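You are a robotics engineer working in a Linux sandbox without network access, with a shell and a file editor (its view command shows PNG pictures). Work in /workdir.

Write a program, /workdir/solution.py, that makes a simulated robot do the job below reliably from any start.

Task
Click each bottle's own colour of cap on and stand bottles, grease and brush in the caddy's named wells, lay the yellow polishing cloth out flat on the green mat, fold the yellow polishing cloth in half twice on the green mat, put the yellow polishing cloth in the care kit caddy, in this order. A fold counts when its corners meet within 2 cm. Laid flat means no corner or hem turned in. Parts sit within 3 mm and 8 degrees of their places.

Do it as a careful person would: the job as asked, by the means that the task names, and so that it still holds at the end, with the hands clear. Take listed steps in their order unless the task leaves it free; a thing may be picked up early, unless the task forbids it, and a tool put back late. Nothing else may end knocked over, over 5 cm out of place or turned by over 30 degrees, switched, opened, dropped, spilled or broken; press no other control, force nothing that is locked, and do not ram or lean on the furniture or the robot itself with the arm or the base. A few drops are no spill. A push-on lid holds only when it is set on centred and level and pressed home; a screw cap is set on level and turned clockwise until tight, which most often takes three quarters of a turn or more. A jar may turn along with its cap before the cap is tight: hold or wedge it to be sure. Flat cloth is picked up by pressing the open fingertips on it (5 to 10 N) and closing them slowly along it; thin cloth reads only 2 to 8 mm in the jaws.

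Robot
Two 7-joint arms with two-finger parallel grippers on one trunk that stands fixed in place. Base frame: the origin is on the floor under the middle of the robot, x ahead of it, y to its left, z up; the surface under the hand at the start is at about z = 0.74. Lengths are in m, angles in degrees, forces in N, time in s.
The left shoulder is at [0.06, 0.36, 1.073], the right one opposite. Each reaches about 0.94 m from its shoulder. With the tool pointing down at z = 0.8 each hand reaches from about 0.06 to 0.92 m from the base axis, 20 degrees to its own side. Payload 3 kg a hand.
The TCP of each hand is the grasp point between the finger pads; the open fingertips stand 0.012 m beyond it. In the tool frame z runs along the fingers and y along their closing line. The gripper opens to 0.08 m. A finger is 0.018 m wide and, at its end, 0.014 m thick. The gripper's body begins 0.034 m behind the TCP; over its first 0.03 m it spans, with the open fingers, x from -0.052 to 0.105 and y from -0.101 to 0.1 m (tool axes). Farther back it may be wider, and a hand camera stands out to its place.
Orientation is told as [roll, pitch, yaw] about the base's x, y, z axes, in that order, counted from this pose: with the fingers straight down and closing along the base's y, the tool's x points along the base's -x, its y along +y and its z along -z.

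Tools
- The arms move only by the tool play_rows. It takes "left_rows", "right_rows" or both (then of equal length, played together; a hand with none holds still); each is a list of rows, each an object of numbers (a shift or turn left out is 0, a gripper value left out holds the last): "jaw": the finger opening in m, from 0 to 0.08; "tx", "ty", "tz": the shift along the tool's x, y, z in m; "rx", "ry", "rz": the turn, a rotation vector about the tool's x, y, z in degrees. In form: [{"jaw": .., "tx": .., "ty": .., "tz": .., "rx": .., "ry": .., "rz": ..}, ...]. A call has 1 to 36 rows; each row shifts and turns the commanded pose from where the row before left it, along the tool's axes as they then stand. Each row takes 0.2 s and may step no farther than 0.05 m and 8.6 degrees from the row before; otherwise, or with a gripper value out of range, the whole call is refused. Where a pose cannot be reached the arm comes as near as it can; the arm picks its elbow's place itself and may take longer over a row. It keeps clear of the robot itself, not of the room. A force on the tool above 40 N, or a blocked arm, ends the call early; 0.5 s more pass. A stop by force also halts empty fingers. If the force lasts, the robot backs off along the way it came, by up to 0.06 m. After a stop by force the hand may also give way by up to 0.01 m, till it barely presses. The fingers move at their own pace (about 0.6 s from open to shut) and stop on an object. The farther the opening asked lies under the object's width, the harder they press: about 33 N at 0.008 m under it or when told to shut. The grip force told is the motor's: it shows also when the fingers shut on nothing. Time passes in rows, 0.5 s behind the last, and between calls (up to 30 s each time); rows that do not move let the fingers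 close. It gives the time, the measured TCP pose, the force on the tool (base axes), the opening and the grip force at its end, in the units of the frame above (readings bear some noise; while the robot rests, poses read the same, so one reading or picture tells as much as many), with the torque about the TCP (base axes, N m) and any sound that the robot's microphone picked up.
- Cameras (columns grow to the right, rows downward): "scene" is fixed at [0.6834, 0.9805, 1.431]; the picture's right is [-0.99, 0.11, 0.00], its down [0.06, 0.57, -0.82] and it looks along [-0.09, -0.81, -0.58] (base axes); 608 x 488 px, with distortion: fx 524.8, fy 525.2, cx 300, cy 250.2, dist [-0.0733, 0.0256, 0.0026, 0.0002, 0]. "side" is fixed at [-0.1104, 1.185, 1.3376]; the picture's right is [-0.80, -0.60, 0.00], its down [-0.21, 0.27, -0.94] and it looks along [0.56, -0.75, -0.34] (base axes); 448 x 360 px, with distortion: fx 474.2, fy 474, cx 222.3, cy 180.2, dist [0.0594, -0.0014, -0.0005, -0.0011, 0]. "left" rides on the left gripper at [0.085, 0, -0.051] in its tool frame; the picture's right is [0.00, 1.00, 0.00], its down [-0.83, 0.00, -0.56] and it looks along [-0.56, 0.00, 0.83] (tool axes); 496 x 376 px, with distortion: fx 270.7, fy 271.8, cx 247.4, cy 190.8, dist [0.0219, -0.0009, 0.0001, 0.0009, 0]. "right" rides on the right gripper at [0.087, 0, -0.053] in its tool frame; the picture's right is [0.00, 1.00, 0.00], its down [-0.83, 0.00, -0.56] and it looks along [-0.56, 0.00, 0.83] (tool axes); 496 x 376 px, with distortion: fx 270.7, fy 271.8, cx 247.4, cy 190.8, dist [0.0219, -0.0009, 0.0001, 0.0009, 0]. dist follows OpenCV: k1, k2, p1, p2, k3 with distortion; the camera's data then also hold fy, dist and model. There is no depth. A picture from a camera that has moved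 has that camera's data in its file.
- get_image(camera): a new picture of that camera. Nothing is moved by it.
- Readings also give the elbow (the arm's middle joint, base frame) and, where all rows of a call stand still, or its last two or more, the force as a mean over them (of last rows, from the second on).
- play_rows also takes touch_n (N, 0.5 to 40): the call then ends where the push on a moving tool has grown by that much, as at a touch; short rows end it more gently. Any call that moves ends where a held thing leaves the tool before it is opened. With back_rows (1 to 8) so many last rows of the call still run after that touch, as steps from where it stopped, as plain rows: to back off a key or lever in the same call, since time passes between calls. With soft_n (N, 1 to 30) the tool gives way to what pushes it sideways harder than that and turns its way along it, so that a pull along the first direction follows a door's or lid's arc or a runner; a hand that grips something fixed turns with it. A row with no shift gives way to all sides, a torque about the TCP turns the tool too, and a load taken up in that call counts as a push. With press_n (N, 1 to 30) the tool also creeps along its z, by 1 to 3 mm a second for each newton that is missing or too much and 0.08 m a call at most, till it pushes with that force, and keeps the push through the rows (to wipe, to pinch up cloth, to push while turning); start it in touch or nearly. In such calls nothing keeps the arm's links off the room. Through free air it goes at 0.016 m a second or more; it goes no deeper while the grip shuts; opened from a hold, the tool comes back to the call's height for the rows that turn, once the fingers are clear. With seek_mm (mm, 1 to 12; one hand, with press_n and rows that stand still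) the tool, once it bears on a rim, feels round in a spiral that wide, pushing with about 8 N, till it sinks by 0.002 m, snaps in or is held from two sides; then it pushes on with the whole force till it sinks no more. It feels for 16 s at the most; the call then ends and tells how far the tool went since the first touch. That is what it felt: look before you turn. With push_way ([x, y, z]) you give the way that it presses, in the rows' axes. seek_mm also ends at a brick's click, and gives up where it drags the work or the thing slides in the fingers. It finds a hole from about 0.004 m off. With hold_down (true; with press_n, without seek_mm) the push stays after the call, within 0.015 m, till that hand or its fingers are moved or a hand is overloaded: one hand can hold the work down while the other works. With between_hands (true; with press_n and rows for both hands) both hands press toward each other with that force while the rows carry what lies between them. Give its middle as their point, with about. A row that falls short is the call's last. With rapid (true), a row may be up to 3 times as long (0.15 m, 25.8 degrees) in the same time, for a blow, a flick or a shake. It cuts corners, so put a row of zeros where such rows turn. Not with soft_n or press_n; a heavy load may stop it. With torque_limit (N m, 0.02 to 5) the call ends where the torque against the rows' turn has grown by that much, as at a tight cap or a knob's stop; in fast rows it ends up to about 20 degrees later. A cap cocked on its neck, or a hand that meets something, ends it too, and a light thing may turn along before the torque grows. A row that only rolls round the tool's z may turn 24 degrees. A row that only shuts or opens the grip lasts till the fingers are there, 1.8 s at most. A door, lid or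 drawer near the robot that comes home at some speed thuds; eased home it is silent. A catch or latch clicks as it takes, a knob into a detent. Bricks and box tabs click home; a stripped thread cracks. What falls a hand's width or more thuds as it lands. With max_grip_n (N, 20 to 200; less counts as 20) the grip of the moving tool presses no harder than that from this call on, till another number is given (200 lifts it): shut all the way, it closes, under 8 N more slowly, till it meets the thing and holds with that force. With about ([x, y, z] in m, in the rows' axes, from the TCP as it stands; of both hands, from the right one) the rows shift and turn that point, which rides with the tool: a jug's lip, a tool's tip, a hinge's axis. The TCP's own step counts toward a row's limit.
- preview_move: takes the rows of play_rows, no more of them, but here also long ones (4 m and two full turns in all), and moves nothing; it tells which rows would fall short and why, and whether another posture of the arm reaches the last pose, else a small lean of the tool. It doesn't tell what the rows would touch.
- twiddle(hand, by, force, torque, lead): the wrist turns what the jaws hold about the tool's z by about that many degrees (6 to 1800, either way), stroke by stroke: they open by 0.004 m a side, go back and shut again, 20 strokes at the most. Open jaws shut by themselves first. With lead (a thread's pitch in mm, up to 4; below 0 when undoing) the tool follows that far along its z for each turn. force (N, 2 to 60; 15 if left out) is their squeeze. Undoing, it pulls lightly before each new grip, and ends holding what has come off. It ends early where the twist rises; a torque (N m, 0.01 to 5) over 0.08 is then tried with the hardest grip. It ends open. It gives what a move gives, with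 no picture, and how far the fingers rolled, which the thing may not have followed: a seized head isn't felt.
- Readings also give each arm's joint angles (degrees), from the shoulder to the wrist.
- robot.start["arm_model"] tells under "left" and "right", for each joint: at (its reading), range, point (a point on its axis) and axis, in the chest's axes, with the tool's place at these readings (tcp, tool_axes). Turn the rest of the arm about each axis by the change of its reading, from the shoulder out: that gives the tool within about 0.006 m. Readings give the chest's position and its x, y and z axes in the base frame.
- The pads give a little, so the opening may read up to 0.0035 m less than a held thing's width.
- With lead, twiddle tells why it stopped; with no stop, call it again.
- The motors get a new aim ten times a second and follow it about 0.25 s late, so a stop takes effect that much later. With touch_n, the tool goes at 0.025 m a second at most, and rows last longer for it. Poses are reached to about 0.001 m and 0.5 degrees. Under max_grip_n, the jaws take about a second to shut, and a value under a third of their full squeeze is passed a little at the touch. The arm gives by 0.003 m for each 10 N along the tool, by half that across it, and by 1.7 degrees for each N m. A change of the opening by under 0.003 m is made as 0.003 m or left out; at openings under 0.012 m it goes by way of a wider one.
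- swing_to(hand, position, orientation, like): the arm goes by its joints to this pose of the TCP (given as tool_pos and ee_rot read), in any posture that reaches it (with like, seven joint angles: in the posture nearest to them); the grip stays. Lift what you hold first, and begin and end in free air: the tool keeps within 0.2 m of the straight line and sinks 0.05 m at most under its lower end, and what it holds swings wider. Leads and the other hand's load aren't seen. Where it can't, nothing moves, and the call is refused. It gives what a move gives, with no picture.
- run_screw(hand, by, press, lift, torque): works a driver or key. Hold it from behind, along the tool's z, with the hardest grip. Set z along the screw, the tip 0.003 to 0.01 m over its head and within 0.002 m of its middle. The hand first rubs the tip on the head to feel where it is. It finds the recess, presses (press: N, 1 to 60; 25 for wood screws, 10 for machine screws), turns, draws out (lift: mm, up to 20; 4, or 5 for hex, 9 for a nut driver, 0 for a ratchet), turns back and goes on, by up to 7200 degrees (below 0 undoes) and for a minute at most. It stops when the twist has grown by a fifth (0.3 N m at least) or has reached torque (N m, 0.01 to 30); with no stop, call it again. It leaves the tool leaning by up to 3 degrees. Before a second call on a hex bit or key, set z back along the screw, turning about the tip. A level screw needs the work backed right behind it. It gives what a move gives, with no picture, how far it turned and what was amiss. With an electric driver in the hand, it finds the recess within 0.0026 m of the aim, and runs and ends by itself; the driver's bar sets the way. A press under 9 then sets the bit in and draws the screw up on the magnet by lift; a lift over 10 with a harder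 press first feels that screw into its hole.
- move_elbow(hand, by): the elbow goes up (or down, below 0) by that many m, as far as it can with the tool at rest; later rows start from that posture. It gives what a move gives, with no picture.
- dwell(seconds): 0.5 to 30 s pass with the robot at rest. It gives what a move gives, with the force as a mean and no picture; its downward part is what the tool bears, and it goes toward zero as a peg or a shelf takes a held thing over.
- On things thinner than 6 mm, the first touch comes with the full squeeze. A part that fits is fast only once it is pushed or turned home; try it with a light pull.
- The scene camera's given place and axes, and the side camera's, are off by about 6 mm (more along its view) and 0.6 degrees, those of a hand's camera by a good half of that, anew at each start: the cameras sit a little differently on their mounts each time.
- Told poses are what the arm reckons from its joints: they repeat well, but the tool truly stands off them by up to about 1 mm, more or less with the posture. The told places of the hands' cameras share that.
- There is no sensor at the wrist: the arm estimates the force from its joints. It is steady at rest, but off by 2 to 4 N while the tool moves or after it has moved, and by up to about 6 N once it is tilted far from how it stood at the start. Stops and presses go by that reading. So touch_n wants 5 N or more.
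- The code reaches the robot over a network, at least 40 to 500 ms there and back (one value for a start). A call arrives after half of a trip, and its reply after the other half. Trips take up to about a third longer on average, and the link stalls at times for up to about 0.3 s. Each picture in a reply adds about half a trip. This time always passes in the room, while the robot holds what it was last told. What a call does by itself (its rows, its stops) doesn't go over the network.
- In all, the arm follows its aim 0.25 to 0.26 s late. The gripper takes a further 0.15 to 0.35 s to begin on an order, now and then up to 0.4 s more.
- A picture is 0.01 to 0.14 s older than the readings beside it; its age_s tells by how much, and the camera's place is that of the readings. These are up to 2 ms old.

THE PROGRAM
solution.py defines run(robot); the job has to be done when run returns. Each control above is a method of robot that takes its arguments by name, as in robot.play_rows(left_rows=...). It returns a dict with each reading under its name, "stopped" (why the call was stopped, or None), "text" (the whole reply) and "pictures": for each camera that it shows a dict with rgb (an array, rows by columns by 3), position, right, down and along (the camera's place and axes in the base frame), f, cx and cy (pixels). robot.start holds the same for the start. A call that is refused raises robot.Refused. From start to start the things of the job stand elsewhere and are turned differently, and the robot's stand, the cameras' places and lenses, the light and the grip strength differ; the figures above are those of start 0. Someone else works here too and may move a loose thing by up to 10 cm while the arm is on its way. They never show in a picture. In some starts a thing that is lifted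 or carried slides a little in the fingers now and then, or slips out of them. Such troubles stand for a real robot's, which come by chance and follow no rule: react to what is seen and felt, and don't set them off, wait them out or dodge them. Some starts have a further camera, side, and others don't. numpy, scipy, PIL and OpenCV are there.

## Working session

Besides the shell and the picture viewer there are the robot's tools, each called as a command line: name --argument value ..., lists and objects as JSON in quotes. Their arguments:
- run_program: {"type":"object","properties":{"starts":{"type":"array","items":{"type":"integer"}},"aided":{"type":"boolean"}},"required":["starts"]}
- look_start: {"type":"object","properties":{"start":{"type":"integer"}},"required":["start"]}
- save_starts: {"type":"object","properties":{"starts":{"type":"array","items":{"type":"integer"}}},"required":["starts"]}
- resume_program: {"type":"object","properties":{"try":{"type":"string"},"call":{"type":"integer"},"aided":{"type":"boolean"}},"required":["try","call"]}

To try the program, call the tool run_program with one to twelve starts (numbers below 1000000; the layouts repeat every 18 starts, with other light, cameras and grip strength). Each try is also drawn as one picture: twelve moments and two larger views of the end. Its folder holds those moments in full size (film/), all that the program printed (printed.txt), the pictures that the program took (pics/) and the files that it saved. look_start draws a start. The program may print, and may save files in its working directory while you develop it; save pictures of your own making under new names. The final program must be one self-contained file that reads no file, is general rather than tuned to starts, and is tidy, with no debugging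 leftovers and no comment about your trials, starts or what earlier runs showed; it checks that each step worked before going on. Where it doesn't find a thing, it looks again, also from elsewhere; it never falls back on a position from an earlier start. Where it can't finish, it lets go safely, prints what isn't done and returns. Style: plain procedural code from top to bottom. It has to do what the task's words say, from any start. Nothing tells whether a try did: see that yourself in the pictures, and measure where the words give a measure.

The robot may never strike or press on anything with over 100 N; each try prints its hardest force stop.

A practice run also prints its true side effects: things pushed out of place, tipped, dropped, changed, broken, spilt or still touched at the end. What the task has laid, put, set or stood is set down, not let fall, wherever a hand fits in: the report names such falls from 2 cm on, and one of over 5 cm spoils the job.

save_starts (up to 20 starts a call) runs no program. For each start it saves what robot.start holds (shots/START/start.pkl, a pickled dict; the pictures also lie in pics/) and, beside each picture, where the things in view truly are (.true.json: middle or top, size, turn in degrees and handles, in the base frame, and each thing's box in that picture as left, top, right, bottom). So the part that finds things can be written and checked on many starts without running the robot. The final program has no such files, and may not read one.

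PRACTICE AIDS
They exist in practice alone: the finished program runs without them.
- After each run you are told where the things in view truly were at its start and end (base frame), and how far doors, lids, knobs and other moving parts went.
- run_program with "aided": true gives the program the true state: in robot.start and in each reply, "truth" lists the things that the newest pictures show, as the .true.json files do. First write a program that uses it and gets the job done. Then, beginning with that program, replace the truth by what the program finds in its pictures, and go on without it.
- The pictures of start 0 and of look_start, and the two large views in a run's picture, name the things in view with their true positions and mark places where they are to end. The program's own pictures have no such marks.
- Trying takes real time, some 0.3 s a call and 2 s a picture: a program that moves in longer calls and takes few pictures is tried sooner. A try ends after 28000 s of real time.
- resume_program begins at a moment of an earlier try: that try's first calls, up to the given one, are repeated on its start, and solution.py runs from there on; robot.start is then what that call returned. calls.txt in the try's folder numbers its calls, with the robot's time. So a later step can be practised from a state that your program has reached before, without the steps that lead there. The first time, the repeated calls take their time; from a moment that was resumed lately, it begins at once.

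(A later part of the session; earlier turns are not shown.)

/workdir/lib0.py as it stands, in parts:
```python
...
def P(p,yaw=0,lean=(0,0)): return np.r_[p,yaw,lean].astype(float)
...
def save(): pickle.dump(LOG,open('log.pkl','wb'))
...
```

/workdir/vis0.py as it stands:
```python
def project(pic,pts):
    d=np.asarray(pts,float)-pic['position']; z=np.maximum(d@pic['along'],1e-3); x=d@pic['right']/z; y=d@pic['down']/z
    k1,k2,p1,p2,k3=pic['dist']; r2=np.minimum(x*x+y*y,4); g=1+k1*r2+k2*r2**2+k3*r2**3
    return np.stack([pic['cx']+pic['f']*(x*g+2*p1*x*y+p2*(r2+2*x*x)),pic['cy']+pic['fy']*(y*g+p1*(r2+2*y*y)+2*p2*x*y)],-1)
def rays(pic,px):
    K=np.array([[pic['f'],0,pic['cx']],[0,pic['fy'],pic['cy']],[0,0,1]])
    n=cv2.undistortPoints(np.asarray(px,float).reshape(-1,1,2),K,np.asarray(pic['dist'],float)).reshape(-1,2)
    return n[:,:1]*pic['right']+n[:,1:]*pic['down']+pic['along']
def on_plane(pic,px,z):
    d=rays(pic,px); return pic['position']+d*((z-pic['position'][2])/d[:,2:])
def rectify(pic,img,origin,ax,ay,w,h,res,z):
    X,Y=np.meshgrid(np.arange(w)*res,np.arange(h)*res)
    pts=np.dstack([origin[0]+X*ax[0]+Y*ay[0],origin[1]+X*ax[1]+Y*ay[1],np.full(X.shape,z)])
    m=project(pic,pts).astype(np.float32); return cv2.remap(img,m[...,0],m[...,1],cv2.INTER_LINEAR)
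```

```bash
mkdir -p /workdir/src; cd /workdir/src; cat > p0_head.py <<'EOF'
"""Packs a bicycle care kit: caps the bottles, fills the caddy, then spreads, folds and stows the cloth.

A pose is [x, y, z, yaw, lean_x, lean_y]: the TCP, the turn about the fingers, and the level
direction in which the fingers lean, with the lean in degrees as its length.
"""
import itertools

import cv2
import numpy as np
from scipy.optimize import least_squares
from scipy.spatial.transform import Rotation

HANDS = ('left', 'right')
OTHER = {'left': 'right', 'right': 'left'}
TABLE = 0.74
MAT_TOP = TABLE + 0.002
TRAVEL_Z = TABLE + 0.16

# The robot: link lengths, and the hand as boxes (x, y and z limits in tool axes).
UPPER_ARM, FOREARM, WRIST_OFFSET, HAND_LENGTH = 0.3266, 0.3928, 0.088, 0.207
REACH = 0.703
TIP = 0.012
FINGERS_DOWN = np.diag([-1.0, 1.0, -1.0])
CAMERA_AT, CAMERA_ALONG = np.array([0.086, 0.0, -0.052]), np.array([-0.56, 0.0, 0.83])
HAND_BOXES = np.array([[[-0.035, 0.035], [-0.102, 0.102], [-0.11, -0.034]],
                       [[-0.053, 0.0], [-0.03, 0.03], [-0.11, -0.034]],
                       [[0.0, 0.106], [-0.025, 0.025], [-0.11, -0.036]],
                       [[-0.06, 0.06], [-0.06, 0.06], [-0.28, -0.11]]])

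robot = None
readings = {}      # the newest value of every reading
aims = {}          # hand -> the pose it was last sent to
mounts = {}        # hand -> correction of its camera's place and turn
world = {}         # what has been found on the bench


class Trouble(Exception):
    """A step did not go as planned; the caller looks again and retries."""
EOF
cat > p1_motion.py <<'EOF'


# ---------------------------------------------------------------- geometry

def heading(angle):
    return np.array([np.cos(np.radians(angle)), np.sin(np.radians(angle))])


def angle_of(vector):
    return np.degrees(np.arctan2(vector[1], vector[0]))


def wrap(angle, period=360.0):
    return (angle + period / 2) % period - period / 2


def unit(vector):
    return vector / max(np.linalg.norm(vector), 1e-9)


def distance(a, b):
    """Level distance between two points."""
    return float(np.hypot(a[0] - b[0], a[1] - b[1]))


def at_height(point, z):
    return np.array([point[0], point[1], z])


def make_pose(point, yaw, lean=(0.0, 0.0)):
    return np.array([*point, yaw, *lean], float)


def shifted(pose, dx=0.0, dy=0.0, dz=0.0):
    return pose + [dx, dy, dz, 0, 0, 0]


def tool_axes(pose):
    lean = Rotation.from_rotvec([pose[5], -pose[4], 0.0], degrees=True)
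    return (lean * Rotation.from_rotvec([0.0, 0.0, pose[3]], degrees=True)).as_matrix() @ FINGERS_DOWN


def measured(hand):
    """The TCP and the tool's axes as they read."""
    turn = Rotation.from_euler('xyz', readings[hand + '_ee_rot'], degrees=True).as_matrix()
    return np.array(readings[hand + '_tool_pos']), turn @ FINGERS_DOWN


def measured_pose(hand):
    """The pose as it reads, with the yaw unwrapped the way the wrist is wound."""
    point, axes = measured(hand)
    lean = unit(axes[:2, 2]) * np.degrees(np.arccos(np.clip(-axes[2, 2], -1, 1)))
    yaw = angle_of(-(tool_axes(make_pose(point, 0, lean)) @ FINGERS_DOWN).T @ axes[:, 0])
    joints = readings[hand + '_joint angles']
    wound = (joints[6] - joints[0] - joints[2]) * (1 if hand == 'left' else -1)
    return make_pose(point, wound + wrap(yaw - wound), lean)


def bench_point(u, v, z=TABLE):
    """Bench axes start at the mat's middle: u runs away from the caddy, v away from the wall."""
    return at_height(world['mat'] + u * heading(world['mat_yaw']) + v * heading(world['mat_yaw'] + 90), z)


def bench_coords(points):
    axes = np.array([heading(world['mat_yaw']), heading(world['mat_yaw'] + 90)])
    return (np.asarray(points)[..., :2] - world['mat']) @ axes.T


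# ---------------------------------------------------------------- what an arm can do

def shoulder(hand):
    return np.array(readings['chest position']) + world['shoulders'][hand]


def bearing(hand, point):
    return angle_of(point[:2] - shoulder(hand)[:2])


def wrist_of(hand, point, axes):
    flange = point - HAND_LENGTH * axes[:, 2]
    arm = unit(flange - shoulder(hand))
    return flange - WRIST_OFFSET * unit(arm - (arm @ axes[:, 2]) * axes[:, 2])


def can_reach(hand, pose):
    stretch = np.linalg.norm(wrist_of(hand, pose[:3], tool_axes(pose)) - shoulder(hand))
    twist = (pose[3] - bearing(hand, pose)) * (1 if hand == 'left' else -1)
    return 0.22 < stretch <= REACH + 1e-3 and -200 <= twist <= 105


def lean_needed(hand, point):
    """The least outward lean of the fingers with which the arm reaches a point, or None."""
    leans = np.arange(0.0, 47.0, 1.0)
    cos, sin = np.cos(np.radians(leans)), np.sin(np.radians(leans))
    out = distance(point, shoulder(hand)) - WRIST_OFFSET * cos - HAND_LENGTH * sin
    up = point[2] - shoulder(hand)[2] + HAND_LENGTH * cos - WRIST_OFFSET * sin
    fits = np.hypot(out, up) <= REACH
    return float(leans[fits.argmax()]) if fits.any() else None


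def reaching(hand, point, yaw, least=0.0):
    """A pose at a point, leaning outward as far as the reach demands."""
    lean = lean_needed(hand, point)
    return make_pose(point, yaw, max(46.0 if lean is None else lean, least) * heading(bearing(hand, point)))


def yaw_choices(hand, point, yaw, period=180):
    """The yaws, a period apart, that the wrist can take at a point."""
    side = 1 if hand == 'left' else -1
    first = bearing(hand, point) + wrap(yaw - bearing(hand, point))
    return [y for y in first + np.arange(-360, 361, period) if -200 <= (y - bearing(hand, point)) * side <= 105]


def hand_boxes(jaw):
    finger = [[[-0.009, 0.009], [jaw / 2, jaw / 2 + 0.014], [-0.01, TIP]],
              [[-0.011, 0.011], [jaw / 2, jaw / 2 + 0.027], [-0.034, -0.01]]]
    twin = [[x, [-y[1], -y[0]], z] for x, y, z in finger]
    return np.concatenate([HAND_BOXES, finger, twin])


def box_corners(pose, boxes):
    corners = np.array([corner for box in boxes for corner in itertools.product(*box)])
    return pose[:3] + corners @ tool_axes(pose).T


def gap_to_points(pose, boxes, points):
    if not len(points):
        return 1.0
    local = ((points - pose[:3]) @ tool_axes(pose))[:, None, :]
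    outside = np.maximum(np.maximum(boxes[:, :, 0] - local, local - boxes[:, :, 1]), 0)
    return float(np.linalg.norm(outside, axis=2).min())


def room_gap(pose, jaw=0.08, points=()):
    """The hand's least distance from the wall, the bench top (its fingers aside) and the points."""
    body = box_corners(pose, HAND_BOXES)
    return min(body[:, 2].min() - MAT_TOP, bench_coords(body)[:, 1].min() - world['wall'] - 0.01,
               gap_to_points(pose, hand_boxes(jaw), points))


def arm_spheres(hand, pose):
    """The arm, elbow up, as spheres: rows of x, y, z and radius."""
    axes, start = tool_axes(pose), shoulder(hand)
    wrist = wrist_of(hand, pose[:3], axes)
    span = min(np.linalg.norm(wrist - start), UPPER_ARM + FOREARM - 1e-3)
    along = unit(wrist - start)
    ahead = (span ** 2 + UPPER_ARM ** 2 - FOREARM ** 2) / (2 * span)
    elbow = start + along * ahead + unit([0, 0, 1] - along * along[2]) * np.sqrt(max(UPPER_ARM ** 2 - ahead ** 2, 0))
    spheres = [[*p, 0.075] for p in np.linspace(start, elbow, 4)] + [[*p, 0.07] for p in np.linspace(elbow, wrist, 7)]
    for x, y, z, radius in ((0, 0, -0.26, 0.06), (0, 0, -0.2, 0.06), (0, 0, -0.135, 0.06), (0, -0.07, -0.07, 0.042),
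                            (0, 0, -0.07, 0.052), (0, 0.07, -0.07, 0.042), (0.088, 0, -0.06, 0.028), (0, 0, -0.01, 0.03)):
        spheres.append([*(pose[:3] + axes @ [x, y, z]), radius])
    return np.array(spheres)


def arms_gap(poses):
    a, b = (arm_spheres(hand, poses[hand]) for hand in HANDS)
    return float((np.linalg.norm(a[:, None, :3] - b[:, :3], axis=2) - a[:, 3:] - b[:, 3]).min())


# ---------------------------------------------------------------- moving

def call(control, **arguments):
    try:
        reply = getattr(robot, control)(**arguments)
    except robot.Refused as refusal:
        raise Trouble(f'{control} was refused: {refusal}')
    readings.update({name: value for name, value in reply.items() if name != 'pictures'})
    return reply


def rows_through(hand, poses):
    point, axes = measured(hand)
    rows = []
    for pose in poses:
        next_axes = tool_axes(pose)
        step = [*(axes.T @ (pose[:3] - point)), *Rotation.from_matrix(axes.T @ next_axes).as_rotvec(degrees=True)]
        rows.append(dict(zip(('tx', 'ty', 'tz', 'rx', 'ry', 'rz'), map(float, step))))
        point, axes = pose[:3], next_axes
    return rows


def miss(hand, pose):
    """How far the hand stands from a pose, a degree counting as 2 mm."""
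    point, axes = measured(hand)
    turn = Rotation.from_matrix(axes.T @ tool_axes(pose)).magnitude()
    return np.linalg.norm(point - pose[:3]) + 0.002 * np.degrees(turn)


def move_hands(paths, step=0.04, turn=7.0, jaw=None, rest=0, **options):
    """Moves one or both hands through their waypoints. Tells whether a touch that was asked for ended it."""
    now = {hand: aims[hand] if miss(hand, aims[hand]) < 0.003 else measured_pose(hand) for hand in paths}
    poses = {hand: [] for hand in paths}
    for waypoints in zip(*paths.values()):
        legs = [goal - now[hand] for hand, goal in zip(paths, waypoints)]
        count = max(max(np.linalg.norm(leg[:3]) / step, (abs(leg[3]) + np.linalg.norm(leg[4:])) / turn) for leg in legs)
        count = max(1, int(np.ceil(count - 1e-6)))
        for hand, goal in zip(paths, waypoints):
            poses[hand] += list(np.linspace(now[hand], goal, count + 1)[1:])
            now[hand] = goal
    for hand in paths:
        poses[hand] += [now[hand]] * rest
    while any(poses.values()):
        rows = {hand + '_rows': rows_through(hand, poses[hand][:36]) for hand in paths}
        for hand in paths:
            if jaw is not None:
                rows[hand + '_rows'][0]['jaw'] = float(jaw)
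            aims[hand], poses[hand] = poses[hand][:36][-1], poses[hand][36:]
        stopped = call('play_rows', **rows, **options)['stopped']
        if stopped or any(miss(hand, aims[hand]) > 0.012 for hand in paths):
            aims.update({hand: measured_pose(hand) for hand in paths})
            if stopped and 'as much as was asked' in stopped:
                return True
            raise Trouble(stopped or 'an arm fell short')
    return False


def move(hand, *waypoints, **options):
    return move_hands({hand: waypoints}, **options)


def set_jaws(hands, jaw, **options):
    """Opens or shuts the fingers where the hands stand."""
    stopped = call('play_rows', **{hand + '_rows': [{'jaw': float(jaw)}, {}] for hand in hands}, **options)['stopped']
    if stopped and jaw == 0:
        aims.update({hand: measured_pose(hand) for hand in hands})
        raise Trouble(stopped)


def width(hand):
    return readings[hand + '_width']


def lifted(hand, pose, z):
    """The same pose, no lower than z, leaning more if the reach demands it."""
    raised = make_pose(at_height(pose, max(pose[2], z)), pose[3], pose[4:])
    return raised if can_reach(hand, raised) else reaching(hand, raised[:3], pose[3])


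def travel(hand, goal, z=TRAVEL_Z, **options):
    """Up, across above everything on the bench, and down to the goal."""
    legs = [lifted(hand, aims[hand], z), lifted(hand, goal, z), goal]
    if distance(aims[hand], goal) < 0.02 and abs(aims[hand][3] - goal[3]) < 10:
        legs = [goal]
    path = np.concatenate([np.linspace(a, b, 5) for a, b in zip([aims[hand]] + legs, legs)])
    if min(arms_gap({hand: pose, OTHER[hand]: aims[OTHER[hand]]}) for pose in path) < 0.03:
        park(OTHER[hand])
    starts = [aims[hand]] + legs
    move(hand, *([leg for leg, start in zip(legs, starts) if np.abs(leg - start).max() > 1e-4] or [goal]), **options)


def parking_pose(hand):
    """A pose near the shoulder, clear of the wall and as far from the other arm's work as may be."""
    work = [bench_point(u, v) for u in (-0.45, -0.2) for v in (-0.1, 0.15)]
    best = None
    for angle in range(-60, 61, 10):
        pose = make_pose(at_height(shoulder(hand)[:2] + 0.33 * heading(angle), TABLE + 0.36), angle)
        away = min(distance(pose, point) for point in work) + 0.3 * distance(pose, shoulder(OTHER[hand]))
        score = away - 5 * max(0.07 - room_gap(pose), 0) - 0.001 * abs(angle)
        if best is None or score > best[0]:
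            best = score, pose
    return best[1]


def park(hand):
    goal = parking_pose(hand)
    if miss(hand, goal) > 0.02:
        move(hand, lifted(hand, aims[hand], TRAVEL_Z + 0.05), goal)
        raise_elbow(hand)


def raise_elbow(hand):
    """Undoes the sideways drift of the elbow that turns of the wrist bring about."""
    if abs(readings[hand + '_joint angles'][2]) > 25:
        call('move_elbow', hand=hand, by=0.3)
EOF
cd ..; cat > t2.py <<'EOF'
import pickle,numpy as np
exec(open('src/p0_head.py').read()); exec(open('src/p1_motion.py').read()); exec(open('vis0.py').read())
from PIL import Image
import json
ims=[]
for i in(0,4,8,13,15,17):
    s=pickle.load(open(f'shots/{i}/start.pkl','rb'))
    T=json.load(open(f'shots/{i}/pics/000_scene.true.json'))['things']; m=[t for t in T if t['name']=='green mat'][0]
    a=m['yaw']-90; c=np.array(m['top'][:2]); u=heading(a); v=heading(a+90)
    if i==0:
        for h in HANDS:
            am=s['arm_model'][h]; P=np.array(am['point']); print(np.linalg.norm(P[3]-P[0]),np.linalg.norm(P[4]-P[3]),np.array(am['tcp'])-P[4])
    for cam in('scene','right'):
        p=s['pictures'][cam]; ims.append(rectify(p,p['rgb'],c-0.65*u+0.3*v,u,-v,500,450,0.002,0.74))
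Image.fromarray(np.vstack([np.hstack(ims[k*4:k*4+4]) for k in range(3)])).save('v/a.png')
EOF
python3 t2.py
```

```text
0.32662371316240957 0.39278893823528177 [ 0.0863 -0.0181 -0.2069]
0.3266359135184005 0.39277405718809894 [ 0.0829  0.0291 -0.207 ]
```

View /workdir/v/a.png

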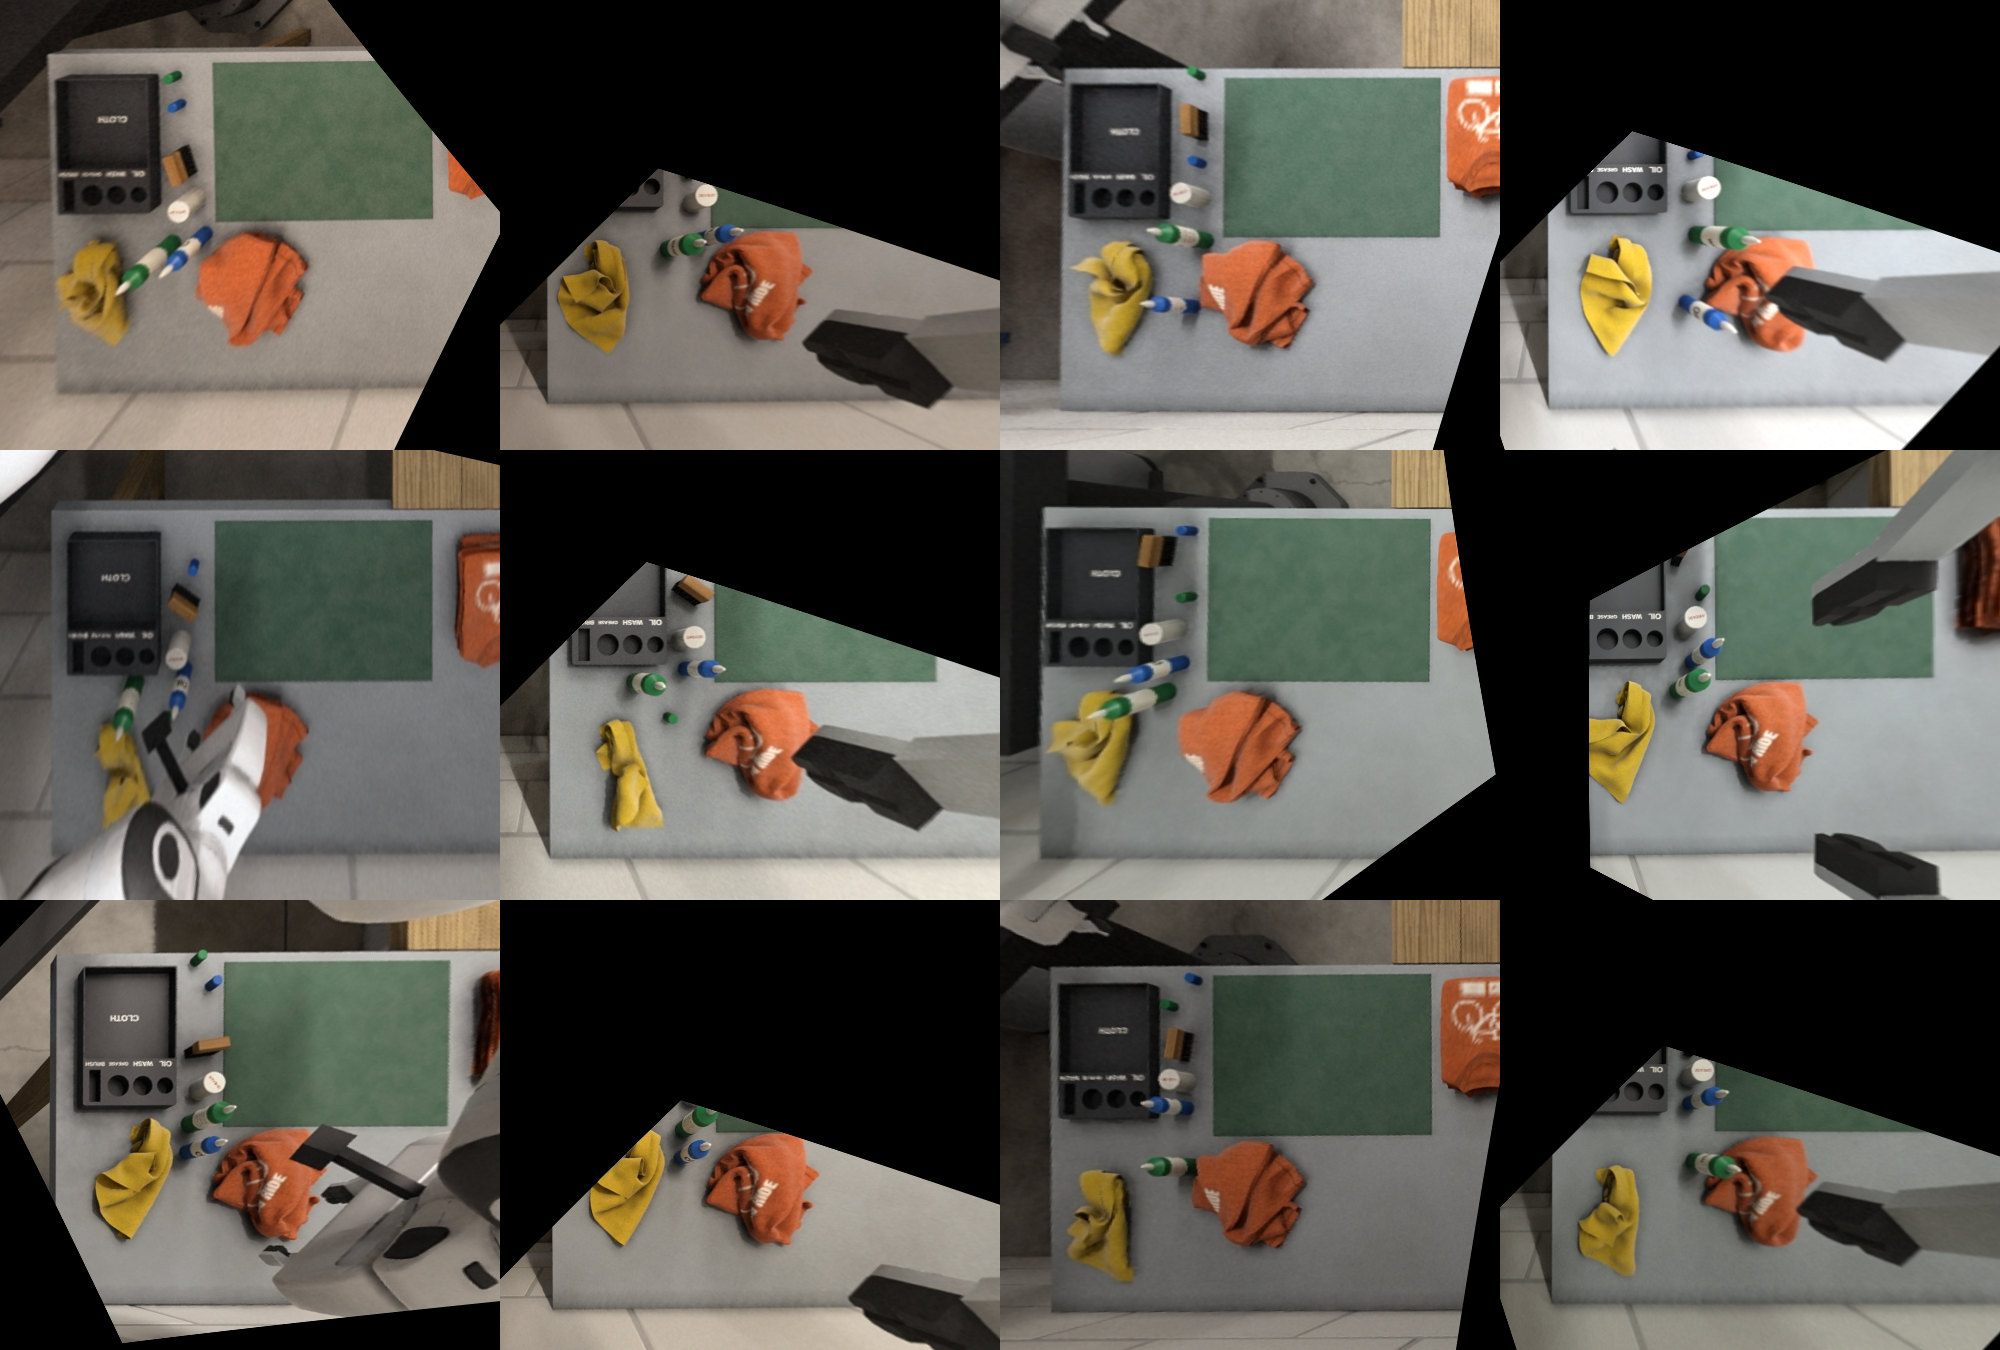

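```bash
cd /workdir; ls; ls src runs; cat src/p0_head.py; cat src/p1_motion.py
```

```text
e1.py
e2.py
e3.py
e4.py
e5.py
lib0.py
mont.py
pics
runs
shots
solution.py
src
start0
t1.py
t2.py
v
vis0.py
runs:
002_start0
003_start0
003_start13
003_start17
003_start8
004_start13
004_start8
005_start0
006_start0
007_start0
008_start0
008_start13
008_start4
008_start7

src:
p0_head.py
p1_motion.py
"""Packs a bicycle care kit: caps the bottles, fills the caddy, then spreads, folds and stows the cloth.

A pose is [x, y, z, yaw, lean_x, lean_y]: the TCP, the turn about the fingers, and the level
direction in which the fingers lean, with the lean in degrees as its length.
"""
import itertools

import cv2
import numpy as np
from scipy.optimize import least_squares
from scipy.spatial.transform import Rotation

HANDS = ('left', 'right')
OTHER = {'left': 'right', 'right': 'left'}
TABLE = 0.74
MAT_TOP = TABLE + 0.002
TRAVEL_Z = TABLE + 0.16

# The robot: link lengths, and the hand as boxes (x, y and z limits in tool axes).
UPPER_ARM, FOREARM, WRIST_OFFSET, HAND_LENGTH = 0.3266, 0.3928, 0.088, 0.207
REACH = 0.703
TIP = 0.012
FINGERS_DOWN = np.diag([-1.0, 1.0, -1.0])
CAMERA_AT, CAMERA_ALONG = np.array([0.086, 0.0, -0.052]), np.array([-0.56, 0.0, 0.83])
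HAND_BOXES = np.array([[[-0.035, 0.035], [-0.102, 0.102], [-0.11, -0.034]],
                       [[-0.053, 0.0], [-0.03, 0.03], [-0.11, -0.034]],
                       [[0.0, 0.106], [-0.025, 0.025], [-0.11, -0.036]],
                       [[-0.06, 0.06], [-0.06, 0.06], [-0.28, -0.11]]])

robot = None
readings = {}      # the newest value of every reading
aims = {}          # hand -> the pose it was last sent to
mounts = {}        # hand -> correction of its camera's place and turn
world = {}         # what has been found on the bench


class Trouble(Exception):
    """A step did not go as planned; the caller looks again and retries."""


# ---------------------------------------------------------------- geometry

def heading(angle):
    return np.array([np.cos(np.radians(angle)), np.sin(np.radians(angle))])


def angle_of(vector):
    return np.degrees(np.arctan2(vector[1], vector[0]))


def wrap(angle, period=360.0):
    return (angle + period / 2) % period - period / 2


def unit(vector):
    return vector / max(np.linalg.norm(vector), 1e-9)


def distance(a, b):
    """Level distance between two points."""
    return float(np.hypot(a[0] - b[0], a[1] - b[1]))


def at_height(point, z):
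    return np.array([point[0], point[1], z])


def make_pose(point, yaw, lean=(0.0, 0.0)):
    return np.array([*point, yaw, *lean], float)


def shifted(pose, dx=0.0, dy=0.0, dz=0.0):
    return pose + [dx, dy, dz, 0, 0, 0]


def tool_axes(pose):
    lean = Rotation.from_rotvec([pose[5], -pose[4], 0.0], degrees=True)
    return (lean * Rotation.from_rotvec([0.0, 0.0, pose[3]], degrees=True)).as_matrix() @ FINGERS_DOWN


def measured(hand):
    """The TCP and the tool's axes as they read."""
    turn = Rotation.from_euler('xyz', readings[hand + '_ee_rot'], degrees=True).as_matrix()
    return np.array(readings[hand + '_tool_pos']), turn @ FINGERS_DOWN


def measured_pose(hand):
    """The pose as it reads, with the yaw unwrapped the way the wrist is wound."""
    point, axes = measured(hand)
    lean = unit(axes[:2, 2]) * np.degrees(np.arccos(np.clip(-axes[2, 2], -1, 1)))
    yaw = angle_of(-(tool_axes(make_pose(point, 0, lean)) @ FINGERS_DOWN).T @ axes[:, 0])
    joints = readings[hand + '_joint angles']
    wound = (joints[6] - joints[0] - joints[2]) * (1 if hand == 'left' else -1)
    return make_pose(point, wound + wrap(yaw - wound), lean)


def bench_point(u, v, z=TABLE):
    """Bench axes start at the mat's middle: u runs away from the caddy, v away from the wall."""
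    return at_height(world['mat'] + u * heading(world['mat_yaw']) + v * heading(world['mat_yaw'] + 90), z)


def bench_coords(points):
    axes = np.array([heading(world['mat_yaw']), heading(world['mat_yaw'] + 90)])
    return (np.asarray(points)[..., :2] - world['mat']) @ axes.T


# ---------------------------------------------------------------- what an arm can do

def shoulder(hand):
    return np.array(readings['chest position']) + world['shoulders'][hand]


def bearing(hand, point):
    return angle_of(point[:2] - shoulder(hand)[:2])


def wrist_of(hand, point, axes):
    flange = point - HAND_LENGTH * axes[:, 2]
    arm = unit(flange - shoulder(hand))
    return flange - WRIST_OFFSET * unit(arm - (arm @ axes[:, 2]) * axes[:, 2])


def can_reach(hand, pose):
    stretch = np.linalg.norm(wrist_of(hand, pose[:3], tool_axes(pose)) - shoulder(hand))
    twist = (pose[3] - bearing(hand, pose)) * (1 if hand == 'left' else -1)
    return 0.22 < stretch <= REACH + 1e-3 and -200 <= twist <= 105


def lean_needed(hand, point):
    """The least outward lean of the fingers with which the arm reaches a point, or None."""
    leans = np.arange(0.0, 47.0, 1.0)
    cos, sin = np.cos(np.radians(leans)), np.sin(np.radians(leans))
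    out = distance(point, shoulder(hand)) - WRIST_OFFSET * cos - HAND_LENGTH * sin
    up = point[2] - shoulder(hand)[2] + HAND_LENGTH * cos - WRIST_OFFSET * sin
    fits = np.hypot(out, up) <= REACH
    return float(leans[fits.argmax()]) if fits.any() else None


def reaching(hand, point, yaw, least=0.0):
    """A pose at a point, leaning outward as far as the reach demands."""
    lean = lean_needed(hand, point)
    return make_pose(point, yaw, max(46.0 if lean is None else lean, least) * heading(bearing(hand, point)))


def yaw_choices(hand, point, yaw, period=180):
    """The yaws, a period apart, that the wrist can take at a point."""
    side = 1 if hand == 'left' else -1
    first = bearing(hand, point) + wrap(yaw - bearing(hand, point))
    return [y for y in first + np.arange(-360, 361, period) if -200 <= (y - bearing(hand, point)) * side <= 105]


def hand_boxes(jaw):
    finger = [[[-0.009, 0.009], [jaw / 2, jaw / 2 + 0.014], [-0.01, TIP]],
              [[-0.011, 0.011], [jaw / 2, jaw / 2 + 0.027], [-0.034, -0.01]]]
    twin = [[x, [-y[1], -y[0]], z] for x, y, z in finger]
    return np.concatenate([HAND_BOXES, finger, twin])


def box_corners(pose, boxes):
    corners = np.array([corner for box in boxes for corner in itertools.product(*box)])
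    return pose[:3] + corners @ tool_axes(pose).T


def gap_to_points(pose, boxes, points):
    if not len(points):
        return 1.0
    local = ((points - pose[:3]) @ tool_axes(pose))[:, None, :]
    outside = np.maximum(np.maximum(boxes[:, :, 0] - local, local - boxes[:, :, 1]), 0)
    return float(np.linalg.norm(outside, axis=2).min())


def room_gap(pose, jaw=0.08, points=()):
    """The hand's least distance from the wall, the bench top (its fingers aside) and the points."""
    body = box_corners(pose, HAND_BOXES)
    return min(body[:, 2].min() - MAT_TOP, bench_coords(body)[:, 1].min() - world['wall'] - 0.01,
               gap_to_points(pose, hand_boxes(jaw), points))


def arm_spheres(hand, pose):
    """The arm, elbow up, as spheres: rows of x, y, z and radius."""
    axes, start = tool_axes(pose), shoulder(hand)
    wrist = wrist_of(hand, pose[:3], axes)
    span = min(np.linalg.norm(wrist - start), UPPER_ARM + FOREARM - 1e-3)
    along = unit(wrist - start)
    ahead = (span ** 2 + UPPER_ARM ** 2 - FOREARM ** 2) / (2 * span)
    elbow = start + along * ahead + unit([0, 0, 1] - along * along[2]) * np.sqrt(max(UPPER_ARM ** 2 - ahead ** 2, 0))
    spheres = [[*p, 0.075] for p in np.linspace(start, elbow, 4)] + [[*p, 0.07] for p in np.linspace(elbow, wrist, 7)]
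    for x, y, z, radius in ((0, 0, -0.26, 0.06), (0, 0, -0.2, 0.06), (0, 0, -0.135, 0.06), (0, -0.07, -0.07, 0.042),
                            (0, 0, -0.07, 0.052), (0, 0.07, -0.07, 0.042), (0.088, 0, -0.06, 0.028), (0, 0, -0.01, 0.03)):
        spheres.append([*(pose[:3] + axes @ [x, y, z]), radius])
    return np.array(spheres)


def arms_gap(poses):
    a, b = (arm_spheres(hand, poses[hand]) for hand in HANDS)
    return float((np.linalg.norm(a[:, None, :3] - b[:, :3], axis=2) - a[:, 3:] - b[:, 3]).min())


# ---------------------------------------------------------------- moving

def call(control, **arguments):
    try:
        reply = getattr(robot, control)(**arguments)
    except robot.Refused as refusal:
        raise Trouble(f'{control} was refused: {refusal}')
    readings.update({name: value for name, value in reply.items() if name != 'pictures'})
    return reply


def rows_through(hand, poses):
    point, axes = measured(hand)
    rows = []
    for pose in poses:
        next_axes = tool_axes(pose)
        step = [*(axes.T @ (pose[:3] - point)), *Rotation.from_matrix(axes.T @ next_axes).as_rotvec(degrees=True)]
        rows.append(dict(zip(('tx', 'ty', 'tz', 'rx', 'ry', 'rz'), map(float, step))))
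        point, axes = pose[:3], next_axes
    return rows


def miss(hand, pose):
    """How far the hand stands from a pose, a degree counting as 2 mm."""
    point, axes = measured(hand)
    turn = Rotation.from_matrix(axes.T @ tool_axes(pose)).magnitude()
    return np.linalg.norm(point - pose[:3]) + 0.002 * np.degrees(turn)


def move_hands(paths, step=0.04, turn=7.0, jaw=None, rest=0, **options):
    """Moves one or both hands through their waypoints. Tells whether a touch that was asked for ended it."""
    now = {hand: aims[hand] if miss(hand, aims[hand]) < 0.003 else measured_pose(hand) for hand in paths}
    poses = {hand: [] for hand in paths}
    for waypoints in zip(*paths.values()):
        legs = [goal - now[hand] for hand, goal in zip(paths, waypoints)]
        count = max(max(np.linalg.norm(leg[:3]) / step, (abs(leg[3]) + np.linalg.norm(leg[4:])) / turn) for leg in legs)
        count = max(1, int(np.ceil(count - 1e-6)))
        for hand, goal in zip(paths, waypoints):
            poses[hand] += list(np.linspace(now[hand], goal, count + 1)[1:])
            now[hand] = goal
    for hand in paths:
        poses[hand] += [now[hand]] * rest
    while any(poses.values()):
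        rows = {hand + '_rows': rows_through(hand, poses[hand][:36]) for hand in paths}
        for hand in paths:
            if jaw is not None:
                rows[hand + '_rows'][0]['jaw'] = float(jaw)
            aims[hand], poses[hand] = poses[hand][:36][-1], poses[hand][36:]
        stopped = call('play_rows', **rows, **options)['stopped']
        if stopped or any(miss(hand, aims[hand]) > 0.012 for hand in paths):
            aims.update({hand: measured_pose(hand) for hand in paths})
            if stopped and 'as much as was asked' in stopped:
                return True
            raise Trouble(stopped or 'an arm fell short')
    return False


def move(hand, *waypoints, **options):
    return move_hands({hand: waypoints}, **options)


def set_jaws(hands, jaw, **options):
    """Opens or shuts the fingers where the hands stand."""
    stopped = call('play_rows', **{hand + '_rows': [{'jaw': float(jaw)}, {}] for hand in hands}, **options)['stopped']
    if stopped and jaw == 0:
        aims.update({hand: measured_pose(hand) for hand in hands})
        raise Trouble(stopped)


def width(hand):
    return readings[hand + '_width']


def lifted(hand, pose, z):
    """The same pose, no lower than z, leaning more if the reach demands it."""
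    raised = make_pose(at_height(pose, max(pose[2], z)), pose[3], pose[4:])
    return raised if can_reach(hand, raised) else reaching(hand, raised[:3], pose[3])


def travel(hand, goal, z=TRAVEL_Z, **options):
    """Up, across above everything on the bench, and down to the goal."""
    legs = [lifted(hand, aims[hand], z), lifted(hand, goal, z), goal]
    if distance(aims[hand], goal) < 0.02 and abs(aims[hand][3] - goal[3]) < 10:
        legs = [goal]
    path = np.concatenate([np.linspace(a, b, 5) for a, b in zip([aims[hand]] + legs, legs)])
    if min(arms_gap({hand: pose, OTHER[hand]: aims[OTHER[hand]]}) for pose in path) < 0.03:
        park(OTHER[hand])
    starts = [aims[hand]] + legs
    move(hand, *([leg for leg, start in zip(legs, starts) if np.abs(leg - start).max() > 1e-4] or [goal]), **options)


def parking_pose(hand):
    """A pose near the shoulder, clear of the wall and as far from the other arm's work as may be."""
    work = [bench_point(u, v) for u in (-0.45, -0.2) for v in (-0.1, 0.15)]
    best = None
    for angle in range(-60, 61, 10):
        pose = make_pose(at_height(shoulder(hand)[:2] + 0.33 * heading(angle), TABLE + 0.36), angle)
        away = min(distance(pose, point) for point in work) + 0.3 * distance(pose, shoulder(OTHER[hand]))
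        score = away - 5 * max(0.07 - room_gap(pose), 0) - 0.001 * abs(angle)
        if best is None or score > best[0]:
            best = score, pose
    return best[1]


def park(hand):
    goal = parking_pose(hand)
    if miss(hand, goal) > 0.02:
        move(hand, lifted(hand, aims[hand], TRAVEL_Z + 0.05), goal)
        raise_elbow(hand)


def raise_elbow(hand):
    """Undoes the sideways drift of the elbow that turns of the wrist bring about."""
    if abs(readings[hand + '_joint angles'][2]) > 25:
        call('move_elbow', hand=hand, by=0.3)
```

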